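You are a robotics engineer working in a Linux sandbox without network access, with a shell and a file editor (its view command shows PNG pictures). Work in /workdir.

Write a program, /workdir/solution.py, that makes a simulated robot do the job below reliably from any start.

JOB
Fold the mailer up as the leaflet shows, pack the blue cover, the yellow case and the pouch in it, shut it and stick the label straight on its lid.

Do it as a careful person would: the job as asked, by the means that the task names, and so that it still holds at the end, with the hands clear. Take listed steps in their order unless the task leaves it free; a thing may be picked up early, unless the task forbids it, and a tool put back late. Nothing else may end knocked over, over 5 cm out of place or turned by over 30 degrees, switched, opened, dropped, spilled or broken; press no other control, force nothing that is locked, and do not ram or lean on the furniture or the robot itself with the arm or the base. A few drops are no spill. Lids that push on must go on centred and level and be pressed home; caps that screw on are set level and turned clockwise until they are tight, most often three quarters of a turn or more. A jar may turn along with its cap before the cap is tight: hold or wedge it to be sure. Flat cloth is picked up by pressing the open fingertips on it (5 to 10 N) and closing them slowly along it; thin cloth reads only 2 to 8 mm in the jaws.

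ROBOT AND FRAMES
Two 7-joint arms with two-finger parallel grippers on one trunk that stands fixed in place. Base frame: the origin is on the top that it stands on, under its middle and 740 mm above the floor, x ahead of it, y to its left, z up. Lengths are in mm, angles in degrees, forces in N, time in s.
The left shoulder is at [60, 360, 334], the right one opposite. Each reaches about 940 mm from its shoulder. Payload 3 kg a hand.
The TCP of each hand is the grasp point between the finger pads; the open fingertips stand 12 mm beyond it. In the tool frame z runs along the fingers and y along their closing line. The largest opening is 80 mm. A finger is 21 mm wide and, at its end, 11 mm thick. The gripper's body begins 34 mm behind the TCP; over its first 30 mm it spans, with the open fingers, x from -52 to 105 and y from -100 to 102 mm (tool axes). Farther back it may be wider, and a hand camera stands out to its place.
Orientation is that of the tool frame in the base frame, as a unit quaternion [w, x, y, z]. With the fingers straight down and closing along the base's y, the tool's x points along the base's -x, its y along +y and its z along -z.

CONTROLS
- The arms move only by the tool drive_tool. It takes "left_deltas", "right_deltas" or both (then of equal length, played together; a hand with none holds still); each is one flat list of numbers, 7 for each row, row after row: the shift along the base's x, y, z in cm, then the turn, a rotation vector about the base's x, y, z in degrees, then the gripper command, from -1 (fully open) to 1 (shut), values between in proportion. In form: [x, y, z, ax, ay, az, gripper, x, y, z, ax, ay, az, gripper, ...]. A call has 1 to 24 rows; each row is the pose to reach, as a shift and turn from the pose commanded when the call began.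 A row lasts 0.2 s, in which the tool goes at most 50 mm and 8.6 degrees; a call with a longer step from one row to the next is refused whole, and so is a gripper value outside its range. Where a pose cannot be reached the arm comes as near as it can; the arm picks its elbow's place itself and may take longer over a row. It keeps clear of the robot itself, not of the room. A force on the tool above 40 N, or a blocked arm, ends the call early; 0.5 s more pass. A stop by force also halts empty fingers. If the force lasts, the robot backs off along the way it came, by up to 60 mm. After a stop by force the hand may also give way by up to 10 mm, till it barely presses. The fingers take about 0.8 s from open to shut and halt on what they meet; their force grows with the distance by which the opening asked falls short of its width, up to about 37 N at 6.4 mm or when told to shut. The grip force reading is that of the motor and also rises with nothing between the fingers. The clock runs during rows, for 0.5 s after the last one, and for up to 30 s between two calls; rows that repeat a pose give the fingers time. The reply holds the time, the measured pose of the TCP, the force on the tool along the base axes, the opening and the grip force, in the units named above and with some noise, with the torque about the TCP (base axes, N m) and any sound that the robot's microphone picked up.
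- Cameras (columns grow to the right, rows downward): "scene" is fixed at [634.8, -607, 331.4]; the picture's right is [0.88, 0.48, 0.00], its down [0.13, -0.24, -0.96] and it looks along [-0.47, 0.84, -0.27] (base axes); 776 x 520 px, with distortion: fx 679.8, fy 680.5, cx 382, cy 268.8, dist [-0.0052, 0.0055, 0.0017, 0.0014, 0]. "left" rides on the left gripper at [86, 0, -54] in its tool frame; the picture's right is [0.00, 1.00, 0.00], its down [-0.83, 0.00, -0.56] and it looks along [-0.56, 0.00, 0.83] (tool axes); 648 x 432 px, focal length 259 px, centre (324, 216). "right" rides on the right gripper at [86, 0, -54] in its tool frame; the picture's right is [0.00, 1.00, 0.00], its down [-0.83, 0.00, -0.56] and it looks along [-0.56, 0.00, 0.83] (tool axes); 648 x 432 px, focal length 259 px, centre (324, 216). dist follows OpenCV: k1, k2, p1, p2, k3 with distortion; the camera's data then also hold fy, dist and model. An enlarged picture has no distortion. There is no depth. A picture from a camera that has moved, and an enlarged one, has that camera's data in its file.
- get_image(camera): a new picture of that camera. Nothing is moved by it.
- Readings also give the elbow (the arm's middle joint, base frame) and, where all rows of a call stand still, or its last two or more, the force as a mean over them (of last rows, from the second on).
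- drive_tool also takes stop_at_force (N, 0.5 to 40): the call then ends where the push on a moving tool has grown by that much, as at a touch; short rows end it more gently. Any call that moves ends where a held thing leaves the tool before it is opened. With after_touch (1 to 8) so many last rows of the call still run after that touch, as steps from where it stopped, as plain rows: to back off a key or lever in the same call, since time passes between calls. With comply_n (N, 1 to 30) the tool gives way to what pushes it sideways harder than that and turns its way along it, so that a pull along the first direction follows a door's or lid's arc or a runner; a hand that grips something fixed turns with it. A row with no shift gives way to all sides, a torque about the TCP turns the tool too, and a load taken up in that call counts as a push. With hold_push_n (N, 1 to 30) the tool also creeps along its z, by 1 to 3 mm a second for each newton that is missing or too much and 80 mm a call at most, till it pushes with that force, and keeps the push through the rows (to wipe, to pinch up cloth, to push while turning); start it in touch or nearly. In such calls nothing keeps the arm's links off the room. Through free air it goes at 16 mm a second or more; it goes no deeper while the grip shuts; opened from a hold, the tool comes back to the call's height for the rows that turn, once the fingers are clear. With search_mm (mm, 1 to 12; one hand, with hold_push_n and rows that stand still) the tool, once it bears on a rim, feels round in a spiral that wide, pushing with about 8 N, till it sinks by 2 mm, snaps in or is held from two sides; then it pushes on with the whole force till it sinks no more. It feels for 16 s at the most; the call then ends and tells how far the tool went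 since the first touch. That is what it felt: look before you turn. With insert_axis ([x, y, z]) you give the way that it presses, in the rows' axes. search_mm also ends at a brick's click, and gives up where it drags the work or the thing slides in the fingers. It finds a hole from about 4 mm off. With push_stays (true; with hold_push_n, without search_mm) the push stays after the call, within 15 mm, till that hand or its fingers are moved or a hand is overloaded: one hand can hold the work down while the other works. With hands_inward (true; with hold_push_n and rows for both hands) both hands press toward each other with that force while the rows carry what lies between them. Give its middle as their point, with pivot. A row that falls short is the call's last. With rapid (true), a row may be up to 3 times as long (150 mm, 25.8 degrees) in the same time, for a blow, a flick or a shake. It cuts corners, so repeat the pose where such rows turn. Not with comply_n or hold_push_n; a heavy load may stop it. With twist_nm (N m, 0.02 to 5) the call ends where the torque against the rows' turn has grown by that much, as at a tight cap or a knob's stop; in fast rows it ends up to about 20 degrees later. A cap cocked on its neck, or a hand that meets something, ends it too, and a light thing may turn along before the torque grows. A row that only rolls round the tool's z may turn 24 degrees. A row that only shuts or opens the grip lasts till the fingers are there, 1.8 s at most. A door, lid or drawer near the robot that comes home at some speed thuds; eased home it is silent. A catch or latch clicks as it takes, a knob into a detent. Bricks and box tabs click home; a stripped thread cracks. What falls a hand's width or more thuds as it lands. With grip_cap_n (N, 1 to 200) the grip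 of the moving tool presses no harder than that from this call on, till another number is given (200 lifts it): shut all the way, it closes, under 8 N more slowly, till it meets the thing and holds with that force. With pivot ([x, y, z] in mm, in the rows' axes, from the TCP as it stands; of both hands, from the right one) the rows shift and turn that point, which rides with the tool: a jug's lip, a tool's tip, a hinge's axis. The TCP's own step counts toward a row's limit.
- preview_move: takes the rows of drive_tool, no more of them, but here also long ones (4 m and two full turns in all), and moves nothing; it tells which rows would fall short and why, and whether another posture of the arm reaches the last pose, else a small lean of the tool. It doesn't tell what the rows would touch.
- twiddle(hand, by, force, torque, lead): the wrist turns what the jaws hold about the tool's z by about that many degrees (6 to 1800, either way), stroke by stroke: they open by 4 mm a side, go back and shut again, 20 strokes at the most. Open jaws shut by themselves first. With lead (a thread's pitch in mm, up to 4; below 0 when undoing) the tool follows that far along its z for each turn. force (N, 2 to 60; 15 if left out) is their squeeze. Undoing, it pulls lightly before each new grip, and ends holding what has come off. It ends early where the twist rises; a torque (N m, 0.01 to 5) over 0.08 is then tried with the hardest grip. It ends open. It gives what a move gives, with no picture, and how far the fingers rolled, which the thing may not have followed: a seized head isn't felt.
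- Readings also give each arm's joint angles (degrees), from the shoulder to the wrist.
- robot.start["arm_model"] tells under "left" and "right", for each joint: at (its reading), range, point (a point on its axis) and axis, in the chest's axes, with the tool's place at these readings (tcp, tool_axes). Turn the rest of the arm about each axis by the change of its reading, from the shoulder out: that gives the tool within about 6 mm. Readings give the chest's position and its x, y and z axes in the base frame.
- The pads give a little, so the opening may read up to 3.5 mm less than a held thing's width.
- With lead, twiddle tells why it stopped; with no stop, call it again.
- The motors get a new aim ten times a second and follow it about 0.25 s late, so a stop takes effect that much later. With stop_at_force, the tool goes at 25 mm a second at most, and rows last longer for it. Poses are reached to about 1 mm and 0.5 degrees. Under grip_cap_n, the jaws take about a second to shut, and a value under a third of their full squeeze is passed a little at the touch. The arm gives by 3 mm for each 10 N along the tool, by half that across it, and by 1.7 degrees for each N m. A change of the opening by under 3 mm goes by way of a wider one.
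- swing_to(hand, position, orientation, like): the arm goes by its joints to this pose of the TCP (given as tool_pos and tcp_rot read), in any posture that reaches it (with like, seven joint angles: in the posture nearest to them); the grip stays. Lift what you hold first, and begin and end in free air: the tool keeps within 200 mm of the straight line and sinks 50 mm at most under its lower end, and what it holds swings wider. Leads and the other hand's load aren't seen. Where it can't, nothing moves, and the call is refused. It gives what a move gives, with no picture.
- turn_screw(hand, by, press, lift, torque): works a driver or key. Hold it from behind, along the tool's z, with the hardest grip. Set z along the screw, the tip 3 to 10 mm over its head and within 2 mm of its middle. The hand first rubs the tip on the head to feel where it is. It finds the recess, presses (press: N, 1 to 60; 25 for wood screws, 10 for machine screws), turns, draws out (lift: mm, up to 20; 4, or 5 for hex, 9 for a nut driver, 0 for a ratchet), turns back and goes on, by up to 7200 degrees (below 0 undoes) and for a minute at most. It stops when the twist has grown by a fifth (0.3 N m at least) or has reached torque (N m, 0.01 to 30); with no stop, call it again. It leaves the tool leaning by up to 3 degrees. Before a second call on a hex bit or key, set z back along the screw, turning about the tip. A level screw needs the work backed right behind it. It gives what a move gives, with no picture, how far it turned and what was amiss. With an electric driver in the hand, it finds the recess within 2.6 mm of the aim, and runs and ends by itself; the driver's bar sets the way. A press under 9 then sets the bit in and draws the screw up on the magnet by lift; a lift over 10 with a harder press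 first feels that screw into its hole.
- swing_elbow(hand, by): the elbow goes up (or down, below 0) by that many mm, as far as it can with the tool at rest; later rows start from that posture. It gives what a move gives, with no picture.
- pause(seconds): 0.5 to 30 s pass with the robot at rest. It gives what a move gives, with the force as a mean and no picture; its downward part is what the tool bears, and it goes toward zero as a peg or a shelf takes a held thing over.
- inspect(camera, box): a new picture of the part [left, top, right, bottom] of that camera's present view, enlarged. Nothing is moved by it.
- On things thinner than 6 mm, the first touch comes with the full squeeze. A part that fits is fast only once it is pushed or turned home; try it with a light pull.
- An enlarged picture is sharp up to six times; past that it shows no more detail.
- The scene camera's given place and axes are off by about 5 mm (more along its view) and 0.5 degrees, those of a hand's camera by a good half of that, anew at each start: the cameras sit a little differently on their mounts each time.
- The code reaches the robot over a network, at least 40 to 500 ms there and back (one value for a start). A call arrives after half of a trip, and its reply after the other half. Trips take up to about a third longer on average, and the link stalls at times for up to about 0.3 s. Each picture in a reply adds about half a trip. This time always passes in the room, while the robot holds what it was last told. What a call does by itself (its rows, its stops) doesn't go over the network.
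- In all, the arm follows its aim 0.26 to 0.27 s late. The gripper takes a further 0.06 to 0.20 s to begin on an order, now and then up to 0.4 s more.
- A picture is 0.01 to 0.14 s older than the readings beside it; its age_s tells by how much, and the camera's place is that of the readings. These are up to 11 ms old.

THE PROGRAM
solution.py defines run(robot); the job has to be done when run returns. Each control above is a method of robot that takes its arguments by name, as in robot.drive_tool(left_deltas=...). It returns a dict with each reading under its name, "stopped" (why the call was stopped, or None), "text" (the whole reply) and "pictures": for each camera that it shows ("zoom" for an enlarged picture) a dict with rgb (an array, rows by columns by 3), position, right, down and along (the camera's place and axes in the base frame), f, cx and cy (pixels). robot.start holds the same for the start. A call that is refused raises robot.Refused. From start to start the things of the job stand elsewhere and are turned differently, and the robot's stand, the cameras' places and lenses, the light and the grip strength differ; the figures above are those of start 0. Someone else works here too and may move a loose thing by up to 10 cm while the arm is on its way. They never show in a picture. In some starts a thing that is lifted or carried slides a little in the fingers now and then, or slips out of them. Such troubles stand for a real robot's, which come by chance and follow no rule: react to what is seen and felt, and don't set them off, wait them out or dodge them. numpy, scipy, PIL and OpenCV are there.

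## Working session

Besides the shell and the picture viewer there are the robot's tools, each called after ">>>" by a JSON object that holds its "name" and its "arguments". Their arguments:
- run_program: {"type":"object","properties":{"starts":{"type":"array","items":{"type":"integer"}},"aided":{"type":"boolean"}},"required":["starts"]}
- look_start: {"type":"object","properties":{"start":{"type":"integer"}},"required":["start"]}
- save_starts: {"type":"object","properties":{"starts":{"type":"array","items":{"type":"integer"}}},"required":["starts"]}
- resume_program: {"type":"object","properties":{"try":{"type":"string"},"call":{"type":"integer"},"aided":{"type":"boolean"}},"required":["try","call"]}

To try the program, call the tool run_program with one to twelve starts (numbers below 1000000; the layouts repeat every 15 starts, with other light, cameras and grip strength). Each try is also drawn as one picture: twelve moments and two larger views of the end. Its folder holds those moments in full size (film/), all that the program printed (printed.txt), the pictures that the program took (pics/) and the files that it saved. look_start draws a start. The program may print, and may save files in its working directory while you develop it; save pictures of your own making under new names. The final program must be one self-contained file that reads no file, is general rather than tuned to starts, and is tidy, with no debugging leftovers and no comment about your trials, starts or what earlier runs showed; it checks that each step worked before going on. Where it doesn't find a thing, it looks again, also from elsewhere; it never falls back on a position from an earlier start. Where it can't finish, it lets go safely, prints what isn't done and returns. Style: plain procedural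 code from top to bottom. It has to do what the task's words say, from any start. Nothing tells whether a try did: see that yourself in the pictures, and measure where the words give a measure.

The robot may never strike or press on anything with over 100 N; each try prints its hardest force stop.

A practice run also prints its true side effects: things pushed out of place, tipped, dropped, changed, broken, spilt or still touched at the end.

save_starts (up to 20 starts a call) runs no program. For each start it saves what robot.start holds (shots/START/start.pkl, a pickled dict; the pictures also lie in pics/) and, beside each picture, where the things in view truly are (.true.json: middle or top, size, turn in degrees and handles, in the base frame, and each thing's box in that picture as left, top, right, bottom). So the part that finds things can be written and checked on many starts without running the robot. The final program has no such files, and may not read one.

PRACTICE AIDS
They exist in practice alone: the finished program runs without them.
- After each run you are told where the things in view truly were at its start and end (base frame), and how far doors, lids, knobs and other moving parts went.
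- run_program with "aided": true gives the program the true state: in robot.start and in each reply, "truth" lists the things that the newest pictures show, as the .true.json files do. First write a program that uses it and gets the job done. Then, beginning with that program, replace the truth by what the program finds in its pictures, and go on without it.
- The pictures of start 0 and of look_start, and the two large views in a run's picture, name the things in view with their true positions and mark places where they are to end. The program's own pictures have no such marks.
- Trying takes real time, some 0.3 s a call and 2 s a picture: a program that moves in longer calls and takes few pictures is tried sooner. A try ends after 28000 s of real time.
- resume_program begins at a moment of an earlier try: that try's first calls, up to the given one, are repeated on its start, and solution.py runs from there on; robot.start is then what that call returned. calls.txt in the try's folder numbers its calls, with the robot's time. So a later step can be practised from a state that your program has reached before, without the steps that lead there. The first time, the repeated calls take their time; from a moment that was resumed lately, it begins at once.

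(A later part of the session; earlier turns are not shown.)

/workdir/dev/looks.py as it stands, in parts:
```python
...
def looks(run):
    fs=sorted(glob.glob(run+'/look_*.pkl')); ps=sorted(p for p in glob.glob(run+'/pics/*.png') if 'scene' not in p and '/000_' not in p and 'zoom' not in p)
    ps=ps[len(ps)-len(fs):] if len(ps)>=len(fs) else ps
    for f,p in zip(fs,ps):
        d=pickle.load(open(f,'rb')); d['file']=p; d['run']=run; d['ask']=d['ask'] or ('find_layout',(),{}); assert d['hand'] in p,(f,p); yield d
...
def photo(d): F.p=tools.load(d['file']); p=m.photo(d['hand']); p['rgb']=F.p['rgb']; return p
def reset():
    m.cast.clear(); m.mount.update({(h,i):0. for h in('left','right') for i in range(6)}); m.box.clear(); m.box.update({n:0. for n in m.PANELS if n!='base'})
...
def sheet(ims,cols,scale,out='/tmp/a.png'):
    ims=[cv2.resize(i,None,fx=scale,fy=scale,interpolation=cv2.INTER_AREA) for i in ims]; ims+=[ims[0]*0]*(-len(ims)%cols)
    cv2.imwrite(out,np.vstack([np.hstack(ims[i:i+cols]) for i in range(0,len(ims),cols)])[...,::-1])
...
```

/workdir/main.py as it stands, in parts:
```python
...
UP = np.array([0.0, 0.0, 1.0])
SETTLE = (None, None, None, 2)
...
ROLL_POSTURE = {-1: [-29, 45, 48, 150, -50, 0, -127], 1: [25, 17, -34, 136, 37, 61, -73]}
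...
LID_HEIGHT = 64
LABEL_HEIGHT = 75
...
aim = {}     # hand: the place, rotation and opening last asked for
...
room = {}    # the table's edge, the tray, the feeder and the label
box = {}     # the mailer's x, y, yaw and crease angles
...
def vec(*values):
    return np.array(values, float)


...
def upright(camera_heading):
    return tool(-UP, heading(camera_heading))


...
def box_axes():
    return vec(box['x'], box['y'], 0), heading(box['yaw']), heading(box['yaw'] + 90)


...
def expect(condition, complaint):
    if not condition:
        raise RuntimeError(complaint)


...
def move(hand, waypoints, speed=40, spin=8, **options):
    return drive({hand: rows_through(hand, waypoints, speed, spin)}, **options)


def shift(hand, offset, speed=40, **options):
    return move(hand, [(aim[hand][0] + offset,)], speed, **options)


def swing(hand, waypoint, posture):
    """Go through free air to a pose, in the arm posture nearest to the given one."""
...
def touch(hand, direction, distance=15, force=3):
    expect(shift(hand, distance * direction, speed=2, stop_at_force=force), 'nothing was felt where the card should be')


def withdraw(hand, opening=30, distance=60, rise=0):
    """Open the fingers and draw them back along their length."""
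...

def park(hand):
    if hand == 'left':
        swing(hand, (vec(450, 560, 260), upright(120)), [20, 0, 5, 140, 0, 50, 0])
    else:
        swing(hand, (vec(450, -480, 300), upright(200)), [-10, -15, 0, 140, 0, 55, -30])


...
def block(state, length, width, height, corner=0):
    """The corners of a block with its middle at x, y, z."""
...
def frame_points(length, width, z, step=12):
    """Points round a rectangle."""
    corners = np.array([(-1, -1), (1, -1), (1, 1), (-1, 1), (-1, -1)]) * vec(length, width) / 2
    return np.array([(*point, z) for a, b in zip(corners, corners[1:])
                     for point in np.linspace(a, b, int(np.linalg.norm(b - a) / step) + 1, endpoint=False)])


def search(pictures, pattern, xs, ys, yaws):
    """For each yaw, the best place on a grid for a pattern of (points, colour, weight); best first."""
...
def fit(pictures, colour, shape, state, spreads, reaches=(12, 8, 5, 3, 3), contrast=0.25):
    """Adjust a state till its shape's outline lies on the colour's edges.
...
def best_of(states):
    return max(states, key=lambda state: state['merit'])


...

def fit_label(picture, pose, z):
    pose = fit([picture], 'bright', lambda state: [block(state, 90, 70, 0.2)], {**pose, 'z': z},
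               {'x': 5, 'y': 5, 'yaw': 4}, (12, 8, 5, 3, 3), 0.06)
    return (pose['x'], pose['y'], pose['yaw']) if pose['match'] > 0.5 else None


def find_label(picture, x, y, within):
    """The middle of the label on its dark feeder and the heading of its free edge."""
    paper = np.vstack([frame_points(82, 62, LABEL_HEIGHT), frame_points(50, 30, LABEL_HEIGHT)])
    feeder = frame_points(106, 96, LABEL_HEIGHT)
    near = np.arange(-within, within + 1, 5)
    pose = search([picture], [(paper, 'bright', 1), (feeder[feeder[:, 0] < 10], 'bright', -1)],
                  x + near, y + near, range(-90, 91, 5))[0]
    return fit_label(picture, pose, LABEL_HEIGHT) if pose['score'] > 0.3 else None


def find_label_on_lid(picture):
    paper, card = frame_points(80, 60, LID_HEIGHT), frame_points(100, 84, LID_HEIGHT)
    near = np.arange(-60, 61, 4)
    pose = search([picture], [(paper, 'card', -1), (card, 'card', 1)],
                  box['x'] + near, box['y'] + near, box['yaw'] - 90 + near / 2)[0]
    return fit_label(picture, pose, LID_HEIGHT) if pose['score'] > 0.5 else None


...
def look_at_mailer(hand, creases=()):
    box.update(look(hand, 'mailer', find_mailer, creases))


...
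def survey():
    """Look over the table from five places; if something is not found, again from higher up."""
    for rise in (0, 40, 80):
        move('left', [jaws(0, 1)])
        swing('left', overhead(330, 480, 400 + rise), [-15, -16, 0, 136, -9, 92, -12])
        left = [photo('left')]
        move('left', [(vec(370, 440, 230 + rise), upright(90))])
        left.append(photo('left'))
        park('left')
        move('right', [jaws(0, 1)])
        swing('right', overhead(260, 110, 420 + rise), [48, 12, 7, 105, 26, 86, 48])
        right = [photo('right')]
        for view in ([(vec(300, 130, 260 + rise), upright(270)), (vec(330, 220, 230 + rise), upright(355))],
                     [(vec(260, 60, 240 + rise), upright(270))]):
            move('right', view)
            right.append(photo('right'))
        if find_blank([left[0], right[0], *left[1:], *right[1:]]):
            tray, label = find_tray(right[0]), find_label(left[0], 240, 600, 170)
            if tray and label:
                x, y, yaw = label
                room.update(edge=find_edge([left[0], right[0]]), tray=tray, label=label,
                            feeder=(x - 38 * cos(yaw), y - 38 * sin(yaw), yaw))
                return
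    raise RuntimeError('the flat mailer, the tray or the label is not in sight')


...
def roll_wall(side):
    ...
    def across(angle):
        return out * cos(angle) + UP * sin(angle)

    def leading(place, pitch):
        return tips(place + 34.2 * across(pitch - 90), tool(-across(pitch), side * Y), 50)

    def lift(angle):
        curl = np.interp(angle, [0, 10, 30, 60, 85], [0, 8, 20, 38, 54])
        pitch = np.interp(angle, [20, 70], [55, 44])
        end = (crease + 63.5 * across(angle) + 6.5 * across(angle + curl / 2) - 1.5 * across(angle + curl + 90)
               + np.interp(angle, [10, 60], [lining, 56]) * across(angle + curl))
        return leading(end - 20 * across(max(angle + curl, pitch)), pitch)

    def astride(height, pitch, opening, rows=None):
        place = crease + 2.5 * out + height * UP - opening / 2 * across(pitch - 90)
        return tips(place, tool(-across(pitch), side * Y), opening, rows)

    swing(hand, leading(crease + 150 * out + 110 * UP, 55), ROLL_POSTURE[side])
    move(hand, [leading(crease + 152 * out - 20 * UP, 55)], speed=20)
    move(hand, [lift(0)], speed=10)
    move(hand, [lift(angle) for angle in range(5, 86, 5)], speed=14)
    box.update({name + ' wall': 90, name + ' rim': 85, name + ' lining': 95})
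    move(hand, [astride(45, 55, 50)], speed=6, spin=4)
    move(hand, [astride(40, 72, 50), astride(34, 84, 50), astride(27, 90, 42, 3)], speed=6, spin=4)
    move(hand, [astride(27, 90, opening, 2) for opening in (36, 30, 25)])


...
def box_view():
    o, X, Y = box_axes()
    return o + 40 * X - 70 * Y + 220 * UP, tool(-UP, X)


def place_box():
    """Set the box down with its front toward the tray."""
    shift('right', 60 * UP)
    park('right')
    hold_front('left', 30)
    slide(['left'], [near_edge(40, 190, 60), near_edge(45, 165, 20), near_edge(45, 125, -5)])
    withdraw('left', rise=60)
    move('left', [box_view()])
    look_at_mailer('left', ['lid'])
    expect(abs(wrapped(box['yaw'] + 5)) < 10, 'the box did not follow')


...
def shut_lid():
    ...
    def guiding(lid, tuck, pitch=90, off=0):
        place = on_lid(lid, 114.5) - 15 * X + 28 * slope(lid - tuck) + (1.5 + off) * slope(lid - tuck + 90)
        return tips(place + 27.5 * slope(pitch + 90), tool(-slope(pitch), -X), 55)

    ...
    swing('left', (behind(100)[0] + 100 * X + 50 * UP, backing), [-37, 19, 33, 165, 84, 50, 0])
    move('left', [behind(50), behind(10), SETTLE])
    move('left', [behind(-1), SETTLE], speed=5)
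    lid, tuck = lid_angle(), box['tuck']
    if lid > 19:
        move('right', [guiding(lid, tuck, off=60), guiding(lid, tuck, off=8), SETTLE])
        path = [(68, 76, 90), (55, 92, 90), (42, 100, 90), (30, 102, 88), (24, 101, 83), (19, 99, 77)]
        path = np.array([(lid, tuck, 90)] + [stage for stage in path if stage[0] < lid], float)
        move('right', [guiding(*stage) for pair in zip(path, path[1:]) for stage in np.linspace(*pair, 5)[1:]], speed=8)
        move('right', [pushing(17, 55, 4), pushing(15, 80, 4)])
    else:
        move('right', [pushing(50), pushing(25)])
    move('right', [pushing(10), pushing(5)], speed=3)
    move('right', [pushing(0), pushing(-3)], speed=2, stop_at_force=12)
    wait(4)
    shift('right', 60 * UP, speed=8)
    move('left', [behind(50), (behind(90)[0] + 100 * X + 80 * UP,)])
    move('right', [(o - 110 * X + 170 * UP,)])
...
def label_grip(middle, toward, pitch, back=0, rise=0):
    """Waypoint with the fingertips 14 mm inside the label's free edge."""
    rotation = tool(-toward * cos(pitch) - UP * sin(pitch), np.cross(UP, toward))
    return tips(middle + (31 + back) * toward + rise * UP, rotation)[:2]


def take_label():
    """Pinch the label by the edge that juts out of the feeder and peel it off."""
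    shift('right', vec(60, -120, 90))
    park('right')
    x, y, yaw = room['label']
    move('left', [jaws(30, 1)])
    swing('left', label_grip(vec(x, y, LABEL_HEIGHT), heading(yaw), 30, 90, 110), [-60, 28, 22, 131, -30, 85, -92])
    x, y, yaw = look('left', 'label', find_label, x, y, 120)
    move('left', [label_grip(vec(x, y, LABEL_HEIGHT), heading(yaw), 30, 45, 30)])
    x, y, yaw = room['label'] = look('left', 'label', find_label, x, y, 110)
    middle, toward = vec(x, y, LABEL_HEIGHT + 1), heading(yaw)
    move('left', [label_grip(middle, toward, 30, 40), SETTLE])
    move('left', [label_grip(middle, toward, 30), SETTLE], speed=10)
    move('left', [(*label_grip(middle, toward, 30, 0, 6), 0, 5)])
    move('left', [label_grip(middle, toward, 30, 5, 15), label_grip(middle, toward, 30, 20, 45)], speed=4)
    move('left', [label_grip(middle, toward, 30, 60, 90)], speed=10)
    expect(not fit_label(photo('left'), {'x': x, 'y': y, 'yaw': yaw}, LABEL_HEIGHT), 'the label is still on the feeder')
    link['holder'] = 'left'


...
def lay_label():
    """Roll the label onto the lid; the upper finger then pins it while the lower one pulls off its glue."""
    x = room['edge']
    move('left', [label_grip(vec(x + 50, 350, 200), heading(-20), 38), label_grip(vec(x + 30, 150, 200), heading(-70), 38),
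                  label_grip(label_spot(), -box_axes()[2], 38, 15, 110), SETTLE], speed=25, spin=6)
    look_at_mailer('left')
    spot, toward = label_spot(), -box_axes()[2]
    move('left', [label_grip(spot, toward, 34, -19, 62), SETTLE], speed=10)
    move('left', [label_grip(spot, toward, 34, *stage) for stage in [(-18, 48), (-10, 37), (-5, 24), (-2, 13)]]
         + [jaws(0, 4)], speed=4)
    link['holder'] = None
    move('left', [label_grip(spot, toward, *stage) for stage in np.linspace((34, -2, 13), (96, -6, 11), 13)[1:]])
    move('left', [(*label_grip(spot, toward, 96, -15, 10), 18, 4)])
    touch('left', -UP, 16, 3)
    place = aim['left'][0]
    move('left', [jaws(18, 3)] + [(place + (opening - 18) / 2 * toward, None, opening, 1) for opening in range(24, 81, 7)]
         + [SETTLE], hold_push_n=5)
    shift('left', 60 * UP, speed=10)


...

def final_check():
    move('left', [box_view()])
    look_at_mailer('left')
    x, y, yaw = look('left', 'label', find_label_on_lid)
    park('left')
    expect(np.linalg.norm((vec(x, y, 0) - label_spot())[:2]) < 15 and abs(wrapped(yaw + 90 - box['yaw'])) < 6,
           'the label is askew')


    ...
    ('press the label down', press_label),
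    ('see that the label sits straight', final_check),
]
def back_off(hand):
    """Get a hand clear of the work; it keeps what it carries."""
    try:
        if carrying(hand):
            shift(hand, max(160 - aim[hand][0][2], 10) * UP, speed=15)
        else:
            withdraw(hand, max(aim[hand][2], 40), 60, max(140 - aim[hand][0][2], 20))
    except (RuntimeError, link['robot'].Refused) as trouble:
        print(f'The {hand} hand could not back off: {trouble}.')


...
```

View /tmp/a.png

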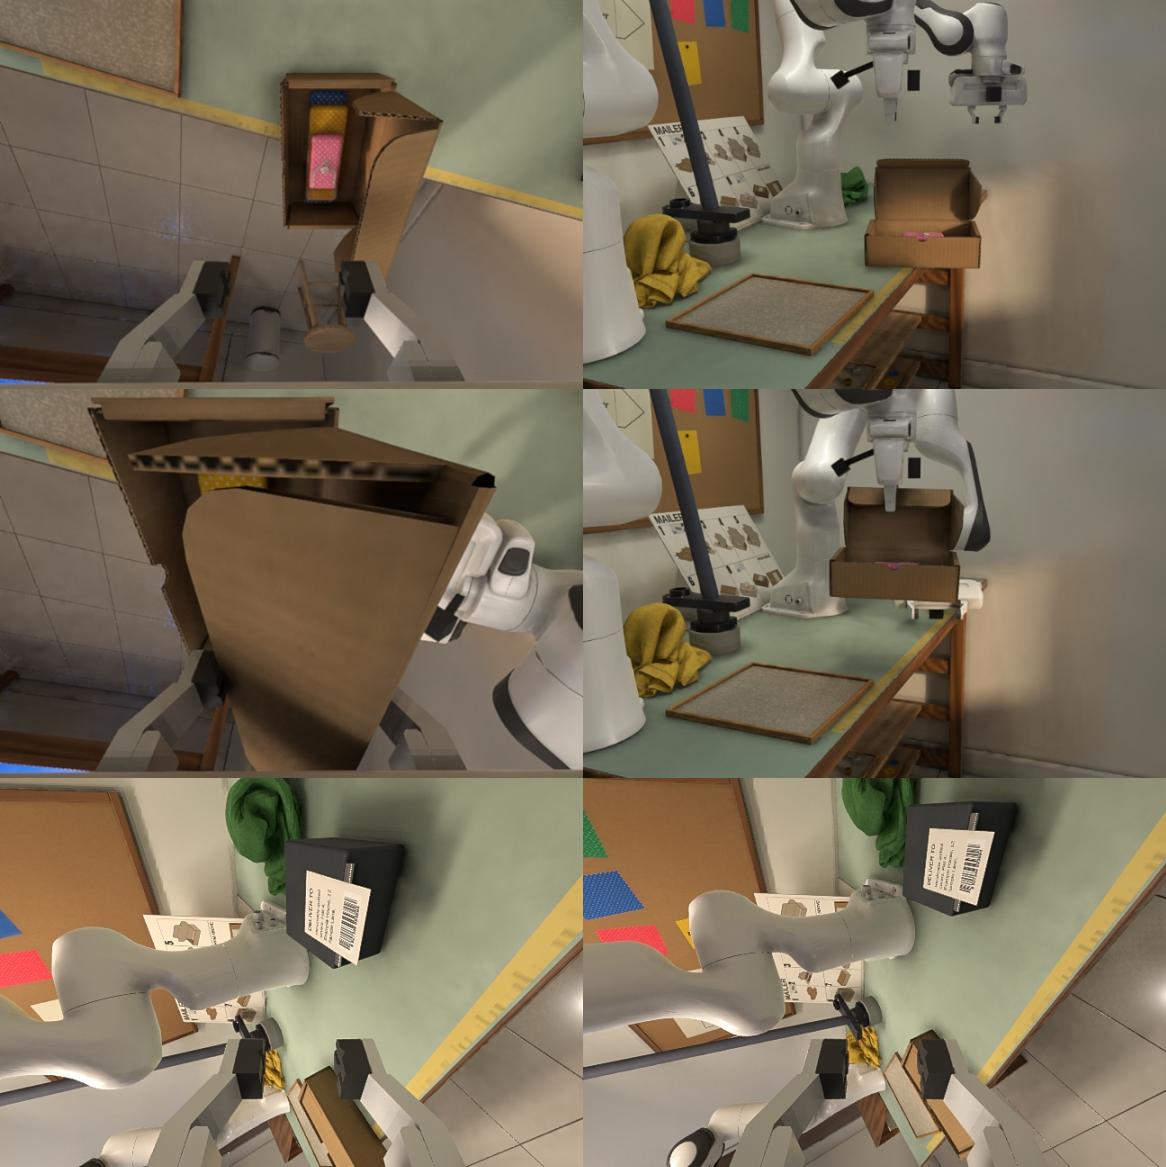

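```bash
cd /workdir && ls -latr --time-style=full-iso runs/063_start7/state_*.pkl | awk '{print substr($7,1,8),$9}' | sed 's/runs.063_start7.state_//' | tr '\n' ' '; cat > /tmp/g.py <<'EOF'
import sys; sys.path.insert(0,'/workdir/dev')
import looks as L, numpy as np, glob, time
m=L.m
def setup(d):
    for k in('mount','cast','room','box'): getattr(m,k).clear(); getattr(m,k).update(d[k])
for run in sorted(glob.glob('/workdir/runs/063*')):
  for d in L.looks(run):
    if d['ask'][0]=='find_label' or d['n']<5:
        if d['n']>5: setup(d)
        else: L.reset()
        p=L.photo(d); x,y,w=d['ask'][1] if d['n']>5 and d['step']!='survey' else (240,600,170)
        if d['n']>5 and d['step']=='survey': continue
        t=d['things'].get('label')
        paper = np.vstack([m.frame_points(82, 62, 75), m.frame_points(50, 30, 75)]); feeder = m.frame_points(106, 96, 75)
        near = np.arange(-w, w + 1, 5)
        ps=m.search([p], [(paper, 'bright', 1), (feeder[feeder[:, 0] < 10], 'bright', -1)], x + near, y + near, range(-90, 91, 5))
        f=m.fit([p], 'bright', lambda state: [m.block(state, 90, 70, 0.2)], {**ps[0], 'z': 75},{'x': 5, 'y': 5, 'yaw': 4}, (12, 8, 5, 3, 3), 0.06)
        print(run[-7:],d['n'],{k:round(float(v),2) for k,v in ps[0].items()},{k:round(float(f[k]),2) for k in('x','y','yaw','match')},t and (t['centre'],t['yaw']-90))
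EOF
python3 /tmp/g.py
```

```text
13:50:09 survey.pkl 13:51:36 turn_blank.pkl 13:54:52 raise_back_wall.pkl 13:57:34 raise_front_wall.pkl 14:00:09 fold_ears-1.pkl 14:03:57 fold_wall-1.pkl 14:08:09 fold_ears1.pkl 14:12:13 fold_wall1.pkl 14:14:15 fold_wing1.pkl 14:15:45 fold_wing-1.pkl 14:18:19 place_box.pkl 14:19:33 packblue.pkl 14:21:47 packyellow.pkl 14:24:13 packpouch.pkl 14:26:52 crease_tuck.pkl 14:29:13 shut_lid.pkl 14:31:06 take_label.pkl 14:32:59 lay_label.pkl 14:34:12 press_label.pkl 14:36:06 final_check.pkl _start0 3 {'score': 0.56, 'x': 175.0, 'y': 625.0, 'yaw': 10.0} {'x': 174.3, 'y': 622.65, 'yaw': 11.72, 'match': 1.0} ([174.0, 623.0, 75.0], 13.0)
_start0 346 {'score': 0.61, 'x': 175.23, 'y': 624.44, 'yaw': 10.0} {'x': 176.94, 'y': 624.01, 'yaw': 12.38, 'match': 1.0} ([174.0, 623.0, 75.0], 13.0)
_start0 349 {'score': 0.59, 'x': 171.94, 'y': 624.01, 'yaw': 10.0} {'x': 175.79, 'y': 623.4, 'yaw': 12.16, 'match': 0.89} ([174.0, 623.0, 75.0], 13.0)
start12 3 {'score': 0.55, 'x': 220.0, 'y': 620.0, 'yaw': -25.0} {'x': 219.5, 'y': 621.18, 'yaw': -23.57, 'match': 1.0} ([222.0, 616.0, 75.0], -22.0)
start12 354 {'score': 0.58, 'x': 223.15, 'y': 618.39, 'yaw': -20.0} {'x': 225.86, 'y': 616.12, 'yaw': -22.04, 'match': 1.0} ([222.0, 616.0, 75.0], -22.0)
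start12 357 {'score': 0.57, 'x': 220.86, 'y': 616.12, 'yaw': -25.0} {'x': 225.01, 'y': 615.8, 'yaw': -22.64, 'match': 0.97} ([222.0, 616.0, 75.0], -22.0)
_start2 3 {'score': 0.56, 'x': 290.0, 'y': 635.0, 'yaw': 30.0} {'x': 289.63, 'y': 635.44, 'yaw': 32.64, 'match': 1.0} ([286.0, 633.0, 75.0], 33.0)
_start7 3 {'score': 0.54, 'x': 245.0, 'y': 555.0, 'yaw': 5.0} {'x': 245.08, 'y': 555.78, 'yaw': 6.61, 'match': 0.97} ([248.0, 551.0, 75.0], 7.0)
_start7 354 {'score': 0.59, 'x': 248.27, 'y': 556.34, 'yaw': -85.0} {'x': 236.78, 'y': 557.94, 'yaw': -83.46, 'match': 0.47} ([248.0, 551.0, 75.0], 7.0)
_start7 357 {'score': 0.59, 'x': 248.27, 'y': 556.34, 'yaw': -85.0} {'x': 236.83, 'y': 558.13, 'yaw': -82.9, 'match': 0.45} ([248.0, 551.0, 75.0], 7.0)
_start7 360 {'score': 0.6, 'x': 248.27, 'y': 556.34, 'yaw': -85.0} {'x': 258.76, 'y': 560.58, 'yaw': -83.58, 'match': 0.45} ([248.0, 551.0, 75.0], 7.0)
_start7 363 {'score': 0.57, 'x': 248.27, 'y': 551.34, 'yaw': 5.0} {'x': 249.99, 'y': 550.77, 'yaw': 6.91, 'match': 1.0} ([248.0, 551.0, 75.0], 7.0)
_start7 366 {'score': 0.56, 'x': 244.99, 'y': 550.77, 'yaw': 5.0} {'x': 249.95, 'y': 550.79, 'yaw': 7.36, 'match': 0.96} ([248.0, 551.0, 75.0], 7.0)
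```

```bash
cd /workdir && python3 - <<'EOF'
import re,glob,collections
R=collections.OrderedDict()
for d in sorted(glob.glob('runs/063*')+glob.glob('runs/062*')):
    t0=0;k=collections.Counter()
    calls={int(l.split()[0]):float(l.split()[1]) for l in open(d+'/calls.txt')}
    for l in open(d+'/log.txt'):
        g=re.match(r'\[(\d+) t(\d+)\] (\w+):\d+ swing \|(\w).*? q([-\d,]+)',l)
        if g:
            n=int(g[1]); key=(g[3],g[4]); k[key]+=1
            R.setdefault((*key,k[key]),[]).append((calls[n]-calls.get(n-1,0),g[5]))
for k,v in R.items(): print(k,' '.join('%.1f'%a for a,b in v),'|',v[0][1],'|',v[-1][1])
EOF
grep -n 'take_label\|lay_label\|press_label' runs/063_start12/log.txt | cut -c1-170 | sed -n 8,32p
```

```text
('survey', 'L', 1) 2.2 1.9 2.3 1.5 2.1 1.6 2.2 1.9 1.6 1.8 | -17,-15,1,137,-9,91,-14 | -14,-14,-1,136,-9,91,-13
('survey', 'L', 2) 2.6 2.1 2.4 2.0 2.3 2.2 2.6 2.2 2.0 2.3 | 30,-23,-56,144,-24,52,-69 | 30,-23,-56,144,-24,52,-69
('survey', 'R', 1) 1.9 1.7 2.0 2.9 2.5 1.5 1.9 1.5 2.8 2.3 | 42,9,12,109,25,84,47 | 44,9,9,108,26,85,47
('pinch_corner', 'L', 1) 3.4 3.0 3.3 3.2 3.0 3.3 3.0 3.2 3.4 | 39,53,-10,90,-4,127,-100 | 35,62,-8,72,-1,137,-98
('raise_back_wall', 'L', 1) 5.5 5.0 5.3 5.2 5.1 5.6 5.1 5.3 5.5 | 10,11,-35,155,-140,-25,28 | 11,14,-35,152,-139,-27,29
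('raise_back_wall', 'l', 1) 3.5 3.0 3.3 3.2 3.0 3.4 3.0 3.1 3.3 | 36,16,4,139,83,40,64 | 38,20,-2,131,77,45,66
('pinch_corner', 'L', 2) 5.3 5.0 5.3 5.1 5.0 5.3 5.2 5.1 5.5 | 1,57,-36,96,31,132,-100 | -6,59,-29,85,34,135,-92
('fold_ears', 'l', 1) 2.5 2.4 3.3 3.3 2.2 2.6 2.2 2.1 2.2 | 43,28,-10,120,86,72,35 | 41,33,-12,112,84,75,38
('roll_wall', 'R', 1) 5.8 5.5 5.5 7.0 7.4 7.1 | -36,60,66,127,-36,32,-158 | -33,64,65,117,-34,38,-162
('fold_ears', 'L', 1) 4.1 3.7 3.9 3.8 3.7 3.9 4.5 3.6 4.6 | 24,23,-36,132,48,97,12 | 23,30,-35,123,50,101,13
('roll_wall', 'L', 1) 3.4 2.9 3.3 3.1 2.9 5.3 4.7 4.1 4.1 | 20,21,-29,131,39,64,-72 | 18,28,-27,119,40,69,-70
('fold_wing', 'L', 1) 3.0 2.6 3.5 2.8 2.5 2.9 2.6 2.5 2.7 | 26,19,-35,126,43,104,17 | 24,26,-34,116,46,108,18
('left_wing', 'L', 1) 4.4 4.1 4.3 4.2 4.1 | 34,-2,-6,146,22,47,-120 | 36,-2,-8,147,22,47,-120
('fold_wing', 'l', 1) 3.0 2.8 3.1 2.9 2.7 3.2 2.8 2.9 3.1 | 38,14,-2,131,88,65,38 | 44,19,-12,124,87,69,40
('to_packing_place', 'l', 1) 3.2 3.0 3.2 3.1 2.9 | -12,-22,-5,147,-2,55,-36 | -12,-22,-5,147,-2,56,-35
('crease_tuck', 'L', 1) 4.3 6.0 7.2 5.1 6.8 5.8 | 30,-23,-56,144,-25,52,-68 | 29,-23,-56,144,-24,52,-69
('shut_lid', 'L', 1) 3.6 3.1 4.2 4.3 4.0 4.8 | -31,22,17,142,61,68,20 | -38,28,26,134,57,65,26
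('take_label', 'R', 1) 3.2 3.0 3.3 3.0 3.0 | -12,-22,-5,147,-2,56,-35 | -11,-22,-6,147,-2,55,-35
('take_label', 'L', 1) 4.2 4.1 4.1 3.9 3.9 | -59,19,22,122,-26,99,-101 | -51,22,28,118,-21,103,-94
('press_label', 'L', 1) 5.8 4.3 | 30,-23,-56,144,-24,52,-69 | 30,-23,-56,144,-25,52,-68
('roll_wall', 'l', 1) 5.8 5.7 7.0 | -36,61,66,125,-36,34,-160 | -33,64,65,116,-33,38,-163
('hold_front', 'L', 1) 4.5 4.1 4.1 4.2 | 34,-2,-6,147,22,47,-120 | 16,4,10,138,20,49,-120
('place_box', 'l', 1) 3.5 3.0 2.8 3.1 | -12,-22,-5,147,-2,55,-36 | -12,-22,-5,147,-2,55,-35
('final_check', 'L', 1) 5.4 4.8 6.1 | 30,-23,-56,144,-24,52,-69 | 30,-23,-56,144,-24,52,-69
('roll_wall', 'L', 2) 2.5 | 19,28,-29,119,40,70,-70 | 19,28,-29,119,40,70,-70
('let_go', 'L', 1) 1.7 | 30,-24,-56,144,-25,52,-69 | 30,-24,-56,144,-25,52,-69
('let_go', 'R', 1) 3.4 | -13,-22,-4,147,-2,55,-36 | -13,-22,-4,147,-2,55,-36
368:[359 t688] take_label:1152 |L 299,585,81 F0,0,-1 w29.9   M300,118,-5 b89 
369:[360 t690] take_label:1153 |L 263,600,83 F-0,-0,-0 w29.9   M300,118,-5 b89 
370:[361 t692] take_label:1154 |L 262,600,91 F-3,2,9 w0.0   M300,118,-5 b89 
371:[362 t696] take_label:1155 |L 282,592,126 F0,-1,0 w0.0   M300,118,-5 b89 
372:[363 t698] take_label:1156 |L 318,576,174 F-0,0,1 w0.0   M300,118,-5 b89 
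373:[364] look left take_label:1157   M300,118,-5 b89
375:# done take_label from 349 t698 M300,118,-5 b89 
376:[366 t704] lay_label:1169 |L 349,86,192 F0,0,-0 w0.0   M300,118,-5 f83 b89 l93 t85 lfe89 lwg92 lw89 lr79 ll100 rfe89 rwg89 rw89 rr86 rl92  lab(45,6,160 y10 t45)
377:[367 t705] lay_label:1169 |L 317,69,181 F-0,-0,0 w0.0   M300,118,-5 f83 b89 l93 t85 lfe89 lwg92 lw89 lr79 ll100 rfe89 rwg89 rw89 rr86 rl92  lab(20,-13,149 y0 t44)
378:[368] look left lay_label:1171   M300,118,-5 f83 b89 l93 t85 lfe89 lwg92 lw89 lr79 ll100 rfe89 rwg89 rw89 rr86 rl92
380:[370 t708] lay_label:1173 |L 322,98,131 F-0,0,0 w0.0   M300,118,-5 f83 b89 l93 t85 lfe89 lwg92 lw89 lr79 ll100 rfe89 rwg89 rw89 rr86 rl92  lab(23,19,101 y0 t41)
381:[371 t713] lay_label:1174 |L 321,82,83 F0,0,-0 w0.0   M300,116,-5 f83 b89 l93 t85 lfe89 lwg92 lw89 lr79 ll100 rfe89 rwg89 rw89 rr86 rl92  lab(23,12,73 y0 t3)
382:[372 t716] lay_label:1177 |L 324,98,95 F1,11,34 w0.0   M302,106,-5 f83 b91 l91 t88 lfe89 lwg92 lw89 lr78 ll100 rfe89 rwg89 rw89 rr86 rl92  lab(22,21,78 y0 t3)
383:[373 t717] lay_label:1178 |L 323,107,86 F-1,-1,2 w18.0   M301,121,-2 f83 b86 l95 t83 lfe89 lwg92 lw89 lr78 ll100 rfe89 rwg89 rw89 rr86 rl92  lab(22,18,75 y0 t2)
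384:[374 t719] lay_label:1179 |L 324,105,83 F-0,-1,1 w18.1 touch   M301,122,-2 f83 b86 l95 t83 lfe89 lwg92 lw89 lr78 ll100 rfe89 rwg89 rw89 rr86 rl92  lab(22,17,74 y0 t2)
385:[375 t722] lay_label:1181 |L 321,75,80 F1,3,5 w80.2   M301,118,-3 f83 b86 l95 t83 lfe89 lwg92 lw89 lr78 ll100 rfe89 rwg89 rw89 rr86 rl92  lab(22,12,64 y0 t2)
386:[376 t724] lay_label:1183 |L 320,76,140 F-0,1,-1 w79.6   M301,118,-3 f83 b86 l95 t83 lfe89 lwg92 lw89 lr78 ll100 rfe89 rwg89 rw89 rr86 rl92  lab(22,12,64 y0 t2)
387:# done lay_label from 365 t724 M301,118,-3 f83 b86 l95 t83 lfe89 lwg92 lw89 lr78 ll100 rfe89 rwg89 rw89 rr86 rl92  lab(22,12,64 y0 t2)
388:[377 t725] press_label:1188 |L 334,41,220 F-0,1,0 w0.0   M301,118,-3 f83 b86 l95 t83 lfe89 lwg92 lw89 lr78 ll100 rfe89 rwg89 rw89 rr86 rl92  lab(22,12,64 y0 t2)
389:[378] look left press_label:1189   M301,118,-3 f83 b86 l95 t83 lfe89 lwg92 lw89 lr78 ll100 rfe89 rwg89 rw89 rr86 rl92
391:[380] look left press_label:1190   M301,118,-3 f83 b86 l95 t83 lfe89 lwg92 lw89 lr78 ll100 rfe89 rwg89 rw89 rr86 rl92
393:[382 t729] press_label:1194 |L 328,128,86 F-0,-0,1 w0.0   M301,118,-3 f83 b86 l95 t83 lfe89 lwg92 lw89 lr78 ll100 rfe89 rwg89 rw89 rr86 rl92  lab(22,12,64 y0 t2)
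394:[383 t731] press_label:1195 |L 326,128,76 F-0,1,2 w0.0 touch   M301,118,-3 f83 b86 l95 t83 lfe89 lwg92 lw89 lr78 ll100 rfe89 rwg89 rw89 rr86 rl92  lab(22,11,64 y0 t2)
395:[384 t732] press_label:1196 |L 325,129,101 F0,-1,-1 w0.0   M301,118,-3 f83 b86 l95 t83 lfe89 lwg92 lw89 lr78 ll100 rfe89 rwg89 rw89 rr86 rl92  lab(22,11,64 y0 t2)
396:[385 t734] press_label:1194 |L 304,161,85 F-1,0,0 w0.0   M301,118,-3 f83 b86 l95 t83 lfe89 lwg92 lw89 lr78 ll100 rfe89 rwg89 rw89 rr86 rl92  lab(22,11,64 y0 t2)
```

```bash
cd /workdir && for s in 0 7; do grep 'lay_label\|done press' runs/063_start$s/log.txt | grep -v look | sed 's/lfe89.*rl9[0-9]//' | cut -c1-170; done; python3 - <<'EOF'
import sys; sys.path.insert(0,'dev')
import looks as L, cv2, glob, json, numpy as np
ims=[]
for s in (0,12,7):
  ls=list(L.looks('runs/063_start%d'%s))
  for d in ls:
    if d['ask'][0]=='find_label_on_lid':
        ims.append(cv2.resize(cv2.imread(d['file'])[60:300,180:540,::-1],None,fx=1.6,fy=1.6))
L.sheet(ims,2,1)
EOF
```

```text
[358 t852] lay_label:1169 |L 397,136,208 F-0,1,0 w0.1   M301,116,-5 f83 b89 l93 t86   lab(78,56,177 y30 t45)
[359 t854] lay_label:1169 |L 317,67,181 F-0,-0,-0 w0.1   M301,116,-5 f83 b89 l93 t86   lab(20,-15,151 y1 t44)
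[362 t859] lay_label:1173 |L 322,99,132 F0,-0,-0 w0.1   M301,116,-5 f83 b89 l93 t86   lab(21,19,104 y0 t41)
[363 t864] lay_label:1174 |L 322,82,83 F-0,0,-0 w0.1   M301,116,-5 f83 b89 l93 t86   lab(23,10,75 y0 t0)
[364 t867] lay_label:1177 |L 322,97,93 F3,8,24 w0.1   M300,107,-5 f83 b91 l91 t88   lab(22,19,78 y0 t2)
[365 t869] lay_label:1178 |L 321,106,85 F-0,0,-1 w18.2   M300,106,-5 f83 b91 l91 t88   lab(22,20,78 y0 t2)
[366 t870] lay_label:1179 |L 322,106,84 F0,-0,0 w18.2 touch   M300,106,-5 f83 b91 l91 t88   lab(22,20,78 y0 t2)
[367 t874] lay_label:1181 |L 319,75,82 F0,2,5 w80.1   M300,102,-5 f83 b91 l91 t88   lab(23,5,64 y0 t2)
[368 t877] lay_label:1183 |L 320,74,142 F-1,1,-1 w79.9   M300,102,-5 f83 b91 l91 t88   lab(23,5,64 y0 t2)
# done lay_label from 357 t877 M300,102,-5 f83 b91 l91 t88   lab(23,5,64 y0 t2)
# done press_label from 368 t925 M300,101,-5 f83 b91 l91 t88   lab(23,5,64 y0 t2)
[375 t803] lay_label:1169 |L 397,86,192 F-0,-0,0 w0.2   M350,118,-5 f83 b88 l93 t85   lab(45,5,161 y10 t45)
[376 t804] lay_label:1169 |L 367,68,181 F-0,0,-0 w0.2   M350,118,-5 f83 b88 l93 t85   lab(21,-15,150 y0 t45)
[379 t808] lay_label:1173 |L 372,101,133 F0,0,-0 w0.2   M350,118,-5 f83 b88 l93 t85   lab(23,20,104 y0 t41)
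[380 t813] lay_label:1174 |L 370,85,83 F0,0,-0 w0.2   M350,117,-5 f83 b88 l93 t85   lab(23,12,74 y0 t2)
[381 t816] lay_label:1177 |L 373,100,94 F3,5,22 w0.3   M351,107,-5 f83 b91 l91 t88   lab(23,22,78 y0 t3)
[382 t818] lay_label:1178 |L 373,108,85 F-0,-0,0 w18.1   M350,107,-5 f83 b91 l91 t88   lab(23,22,79 y0 t3)
[383 t819] lay_label:1179 |L 373,108,83 F-0,-1,0 w18.2 touch   M350,107,-5 f83 b91 l91 t88   lab(23,22,79 y0 t3)
[384 t822] lay_label:1181 |L 370,77,82 F0,2,4 w79.9   M351,103,-5 f83 b91 l91 t88   lab(23,7,66 y0 t3)
[385 t825] lay_label:1183 |L 369,77,141 F0,-0,1 w79.8   M351,103,-5 f83 b91 l91 t88   lab(23,7,65 y0 t3)
# done lay_label from 374 t825 M351,103,-5 f83 b91 l91 t88   lab(23,7,65 y0 t3)
# done press_label from 385 t867 M351,102,-5 f83 b91 l91 t88   lab(23,7,64 y0 t2)
```

View /tmp/a.png

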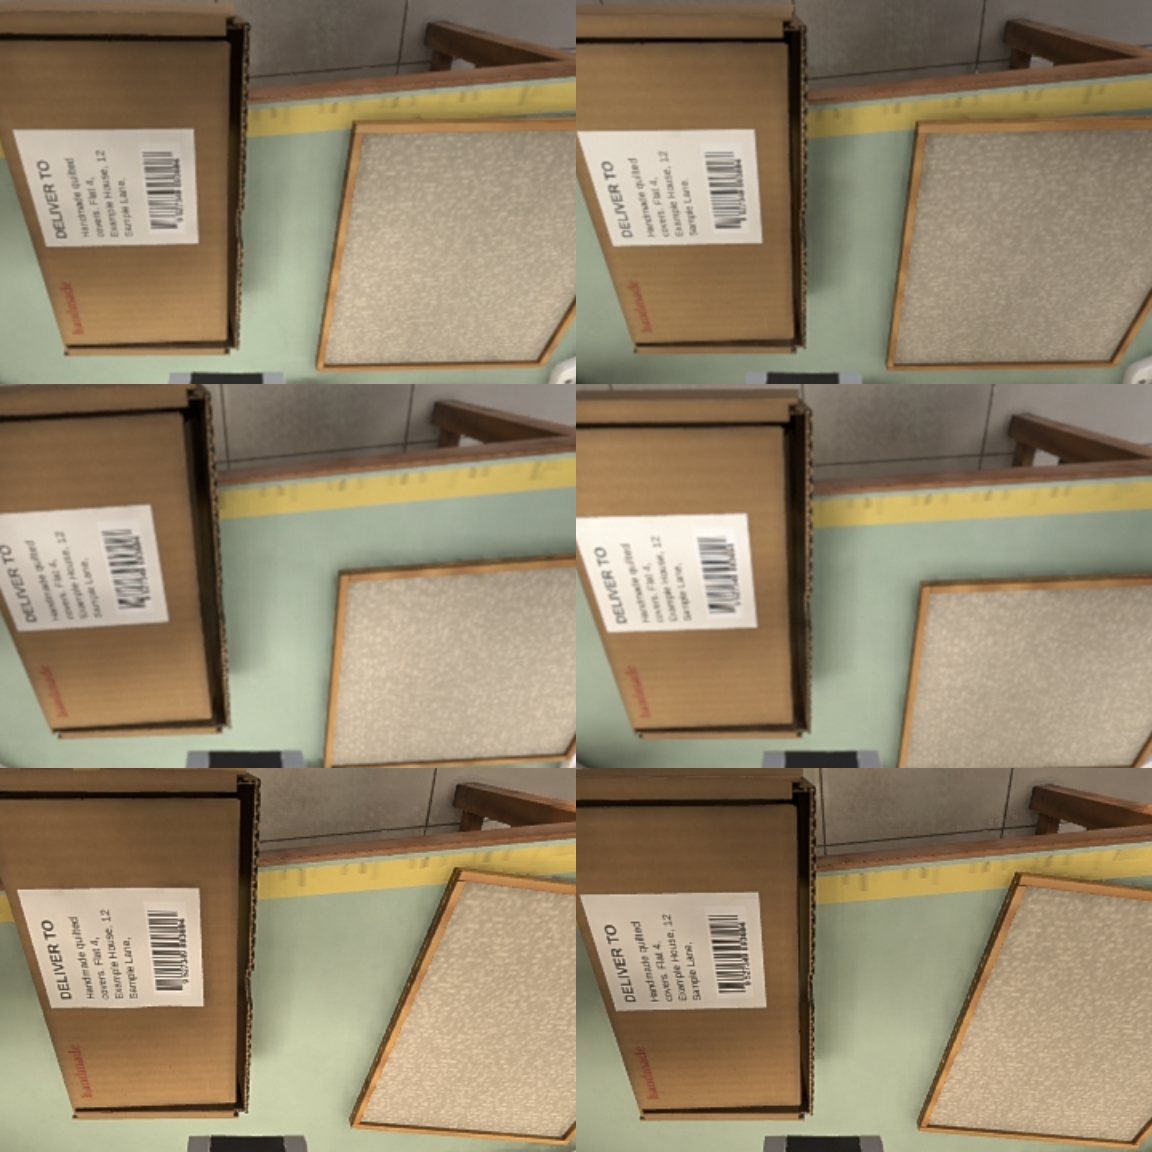

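```bash
cd /workdir && cp main.py dev/main_v3.py && python3 - <<'EOF'
s=open('main.py').read()
def rep(a,b,n=1):
    global s
    assert s.count(a)==n,(a,s.count(a)); s=s.replace(a,b)
rep('''def park(hand):
    if hand == 'left':
''','''def park(hand):
    """Take a hand up and over the work to its own side."""
    x, y, z = aim[hand][0]
    move(hand, [(vec(x, y, max(z, 290)),), (vec(480, 450 if hand == 'left' else -250, 310),)])
    if hand == 'left':
''')
rep('''        move('left', [(vec(370, 440, 230 + rise), upright(90))])
''','''        move('left', [(vec(370, 440, 230 + rise), upright(90))])
''')
rep('''    shift('right', 60 * UP)
    park('right')
''','''    park('right')
''')
rep('''    shift('right', vec(60, -120, 90))
    park('right')
''','''    park('right')
''')
rep('''        pitch = np.interp(angle, [20, 70], [55, 44])
''','''        pitch = np.interp(angle, [0, 40], [38, 44])
''')
rep("return leading(end - 20 * across(max(angle + curl, pitch)), pitch)","return leading(end - 19 * across(max(angle + curl, pitch + 19)), pitch)")
rep('''    swing(hand, leading(crease + 150 * out + 110 * UP, 55), ROLL_POSTURE[side])
    move(hand, [leading(crease + 152 * out - 20 * UP, 55)], speed=20)
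''','''    swing(hand, leading(crease + 150 * out + 110 * UP, 50), ROLL_POSTURE[side])
    move(hand, [leading(crease + 150 * out - 23 * UP, 38)], speed=20)
''')
rep('''def fit_label(picture, pose, z):
    pose = fit([picture], 'bright', lambda state: [block(state, 90, 70, 0.2)], {**pose, 'z': z},
               {'x': 5, 'y': 5, 'yaw': 4}, (12, 8, 5, 3, 3), 0.06)
''','''def fit_label(picture, guesses, z):
    pose = best_of(fit([picture], 'bright', lambda state: [block(state, 90, 70, 0.2)], {**guess, 'z': z},
                       {'x': 5, 'y': 5, 'yaw': 4}, (12, 8, 5, 3, 3), 0.06) for guess in guesses)
''')
rep('''    pose = search([picture], [(paper, 'bright', 1), (feeder[feeder[:, 0] < 10], 'bright', -1)],
                  x + near, y + near, range(-90, 91, 5))[0]
    return fit_label(picture, pose, LABEL_HEIGHT) if pose['score'] > 0.3 else None
''','''    guesses = search([picture], [(paper, 'bright', 1), (feeder[feeder[:, 0] < 10], 'bright', -1)],
                     x + near, y + near, range(-70, 71, 5))
    return fit_label(picture, guesses[:10], LABEL_HEIGHT) if guesses[0]['score'] > 0.3 else None
''')
rep("return fit_label(picture, pose, LID_HEIGHT) if","return fit_label(picture, [pose], LID_HEIGHT) if")
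rep("fit_label(photo('left'), {'x': x, 'y': y, 'yaw': yaw}, LABEL_HEIGHT)","fit_label(photo('left'), [{'x': x, 'y': y, 'yaw': yaw}], LABEL_HEIGHT)")
rep("np.linspace((34, -2, 13), (96, -6, 11), 13)","np.linspace((34, -2, 13), (96, -16, 19), 13)")
rep("label_grip(spot, toward, 96, -15, 10), 18, 4)])\n    touch('left', -UP, 16, 3)","label_grip(spot, toward, 96, -25, 17), 18, 4)])\n    touch('left', -UP, 24, 3)")
rep('''        move('right', [guiding(*stage) for pair in zip(path, path[1:]) for stage in np.linspace(*pair, 5)[1:]], speed=8)
''','''        stages = [stage for pair in zip(path, path[1:]) for stage in np.linspace(*pair, 5)[1:]]
        expect(not move('right', [guiding(*stage) for stage in stages], speed=8, stop_at_force=20), 'the lid caught')
''')
rep("withdraw(hand, max(aim[hand][2], 40), 60,","withdraw(hand, np.clip(aim[hand][2] + 25, 40, 80), 60,")
rep('''def final_check():
    move('left', [box_view()])
''','''def push_in():
    """Slide the parcel back until all of it stands on the table."""
    move('left', [(*box_view(), 70)])
    look_at_mailer('left')
    o, X, _ = box_axes()
    way = max(box['x'] + 120 - room['edge'], 0)
    move('left', [(o + 140 * X + 150 * UP,), (o + 140 * X + 45 * UP,), SETTLE])
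    expect(not move('left', [(o + (120 - way) * X + 45 * UP,)], speed=5, stop_at_force=12), 'the parcel met something')
    move('left', [(o + (140 - way) * X + 50 * UP,), (o + (140 - way) * X + 150 * UP,)])
    box.update(x=o[0] - way * X[0], y=o[1] - way * X[1])


def final_check():
    move('left', [box_view()])
''')
rep('''    ('see that the label sits straight', final_check),''','''    ('slide the parcel back from the edge', push_in),
    ('see that the label sits straight', final_check),''')
open('main.py','w').write(s)
EOF
cat > /tmp/g.py <<'EOF'
import sys; sys.path.insert(0,'/workdir/dev')
import looks as L, numpy as np, glob, time
m=L.m
for run in sorted(glob.glob('/workdir/runs/063*')):
  for d in L.looks(run):
    if d['ask'][0]=='find_label' and d['step']!='survey':
        L.setup(d); p=L.photo(d); t=time.time(); print(run[-7:],d['n'],np.round(m.find_label(p,*d['ask'][1]),1),round(time.time()-t,1))
EOF
cat >> dev/looks.py <<'EOF'
def setup(d):
    for k in('mount','cast','room','box'): getattr(m,k).clear(); getattr(m,k).update(d[k])
def scene_after(d):
    n=int(d['file'].split('/')[-1][:3]); return sorted(p for p in glob.glob(d['run']+'/pics/*scene.png') if int(p.split('/')[-1][:3])>n)[0]
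def show(run,ns,scale=.8,scene=True):
    ims=[]
    for d in looks(glob.glob('/workdir/runs/'+run)[0]):
        if d['n'] in ns:
            ims.append(cv2.resize(cv2.imread(d['file'])[...,::-1],(648,432)))
            if scene: ims.append(cv2.resize(cv2.imread(scene_after(d))[...,::-1],(648,432)))
    sheet(ims,2,scale)
if __name__=='__main__': show(sys.argv[1],[int(a) for a in sys.argv[2:]])
EOF
python3 /tmp/g.py
```

```text
_start0 346 [176.9 624.   12.4] 1.0
_start0 349 [175.8 623.4  12.2] 0.8
start12 354 [225.8 616.1 -22.5] 0.9
start12 357 [225.1 615.8 -22.2] 0.8
_start7 354 [250.  551.1   7.2] 0.8
_start7 357 [249.7 550.7   6.3] 0.8
_start7 360 [249.8 550.9   6.2] 1.0
_start7 363 [250.  550.8   6.9] 1.4
_start7 366 [249.9 550.8   7.4] 1.1
```

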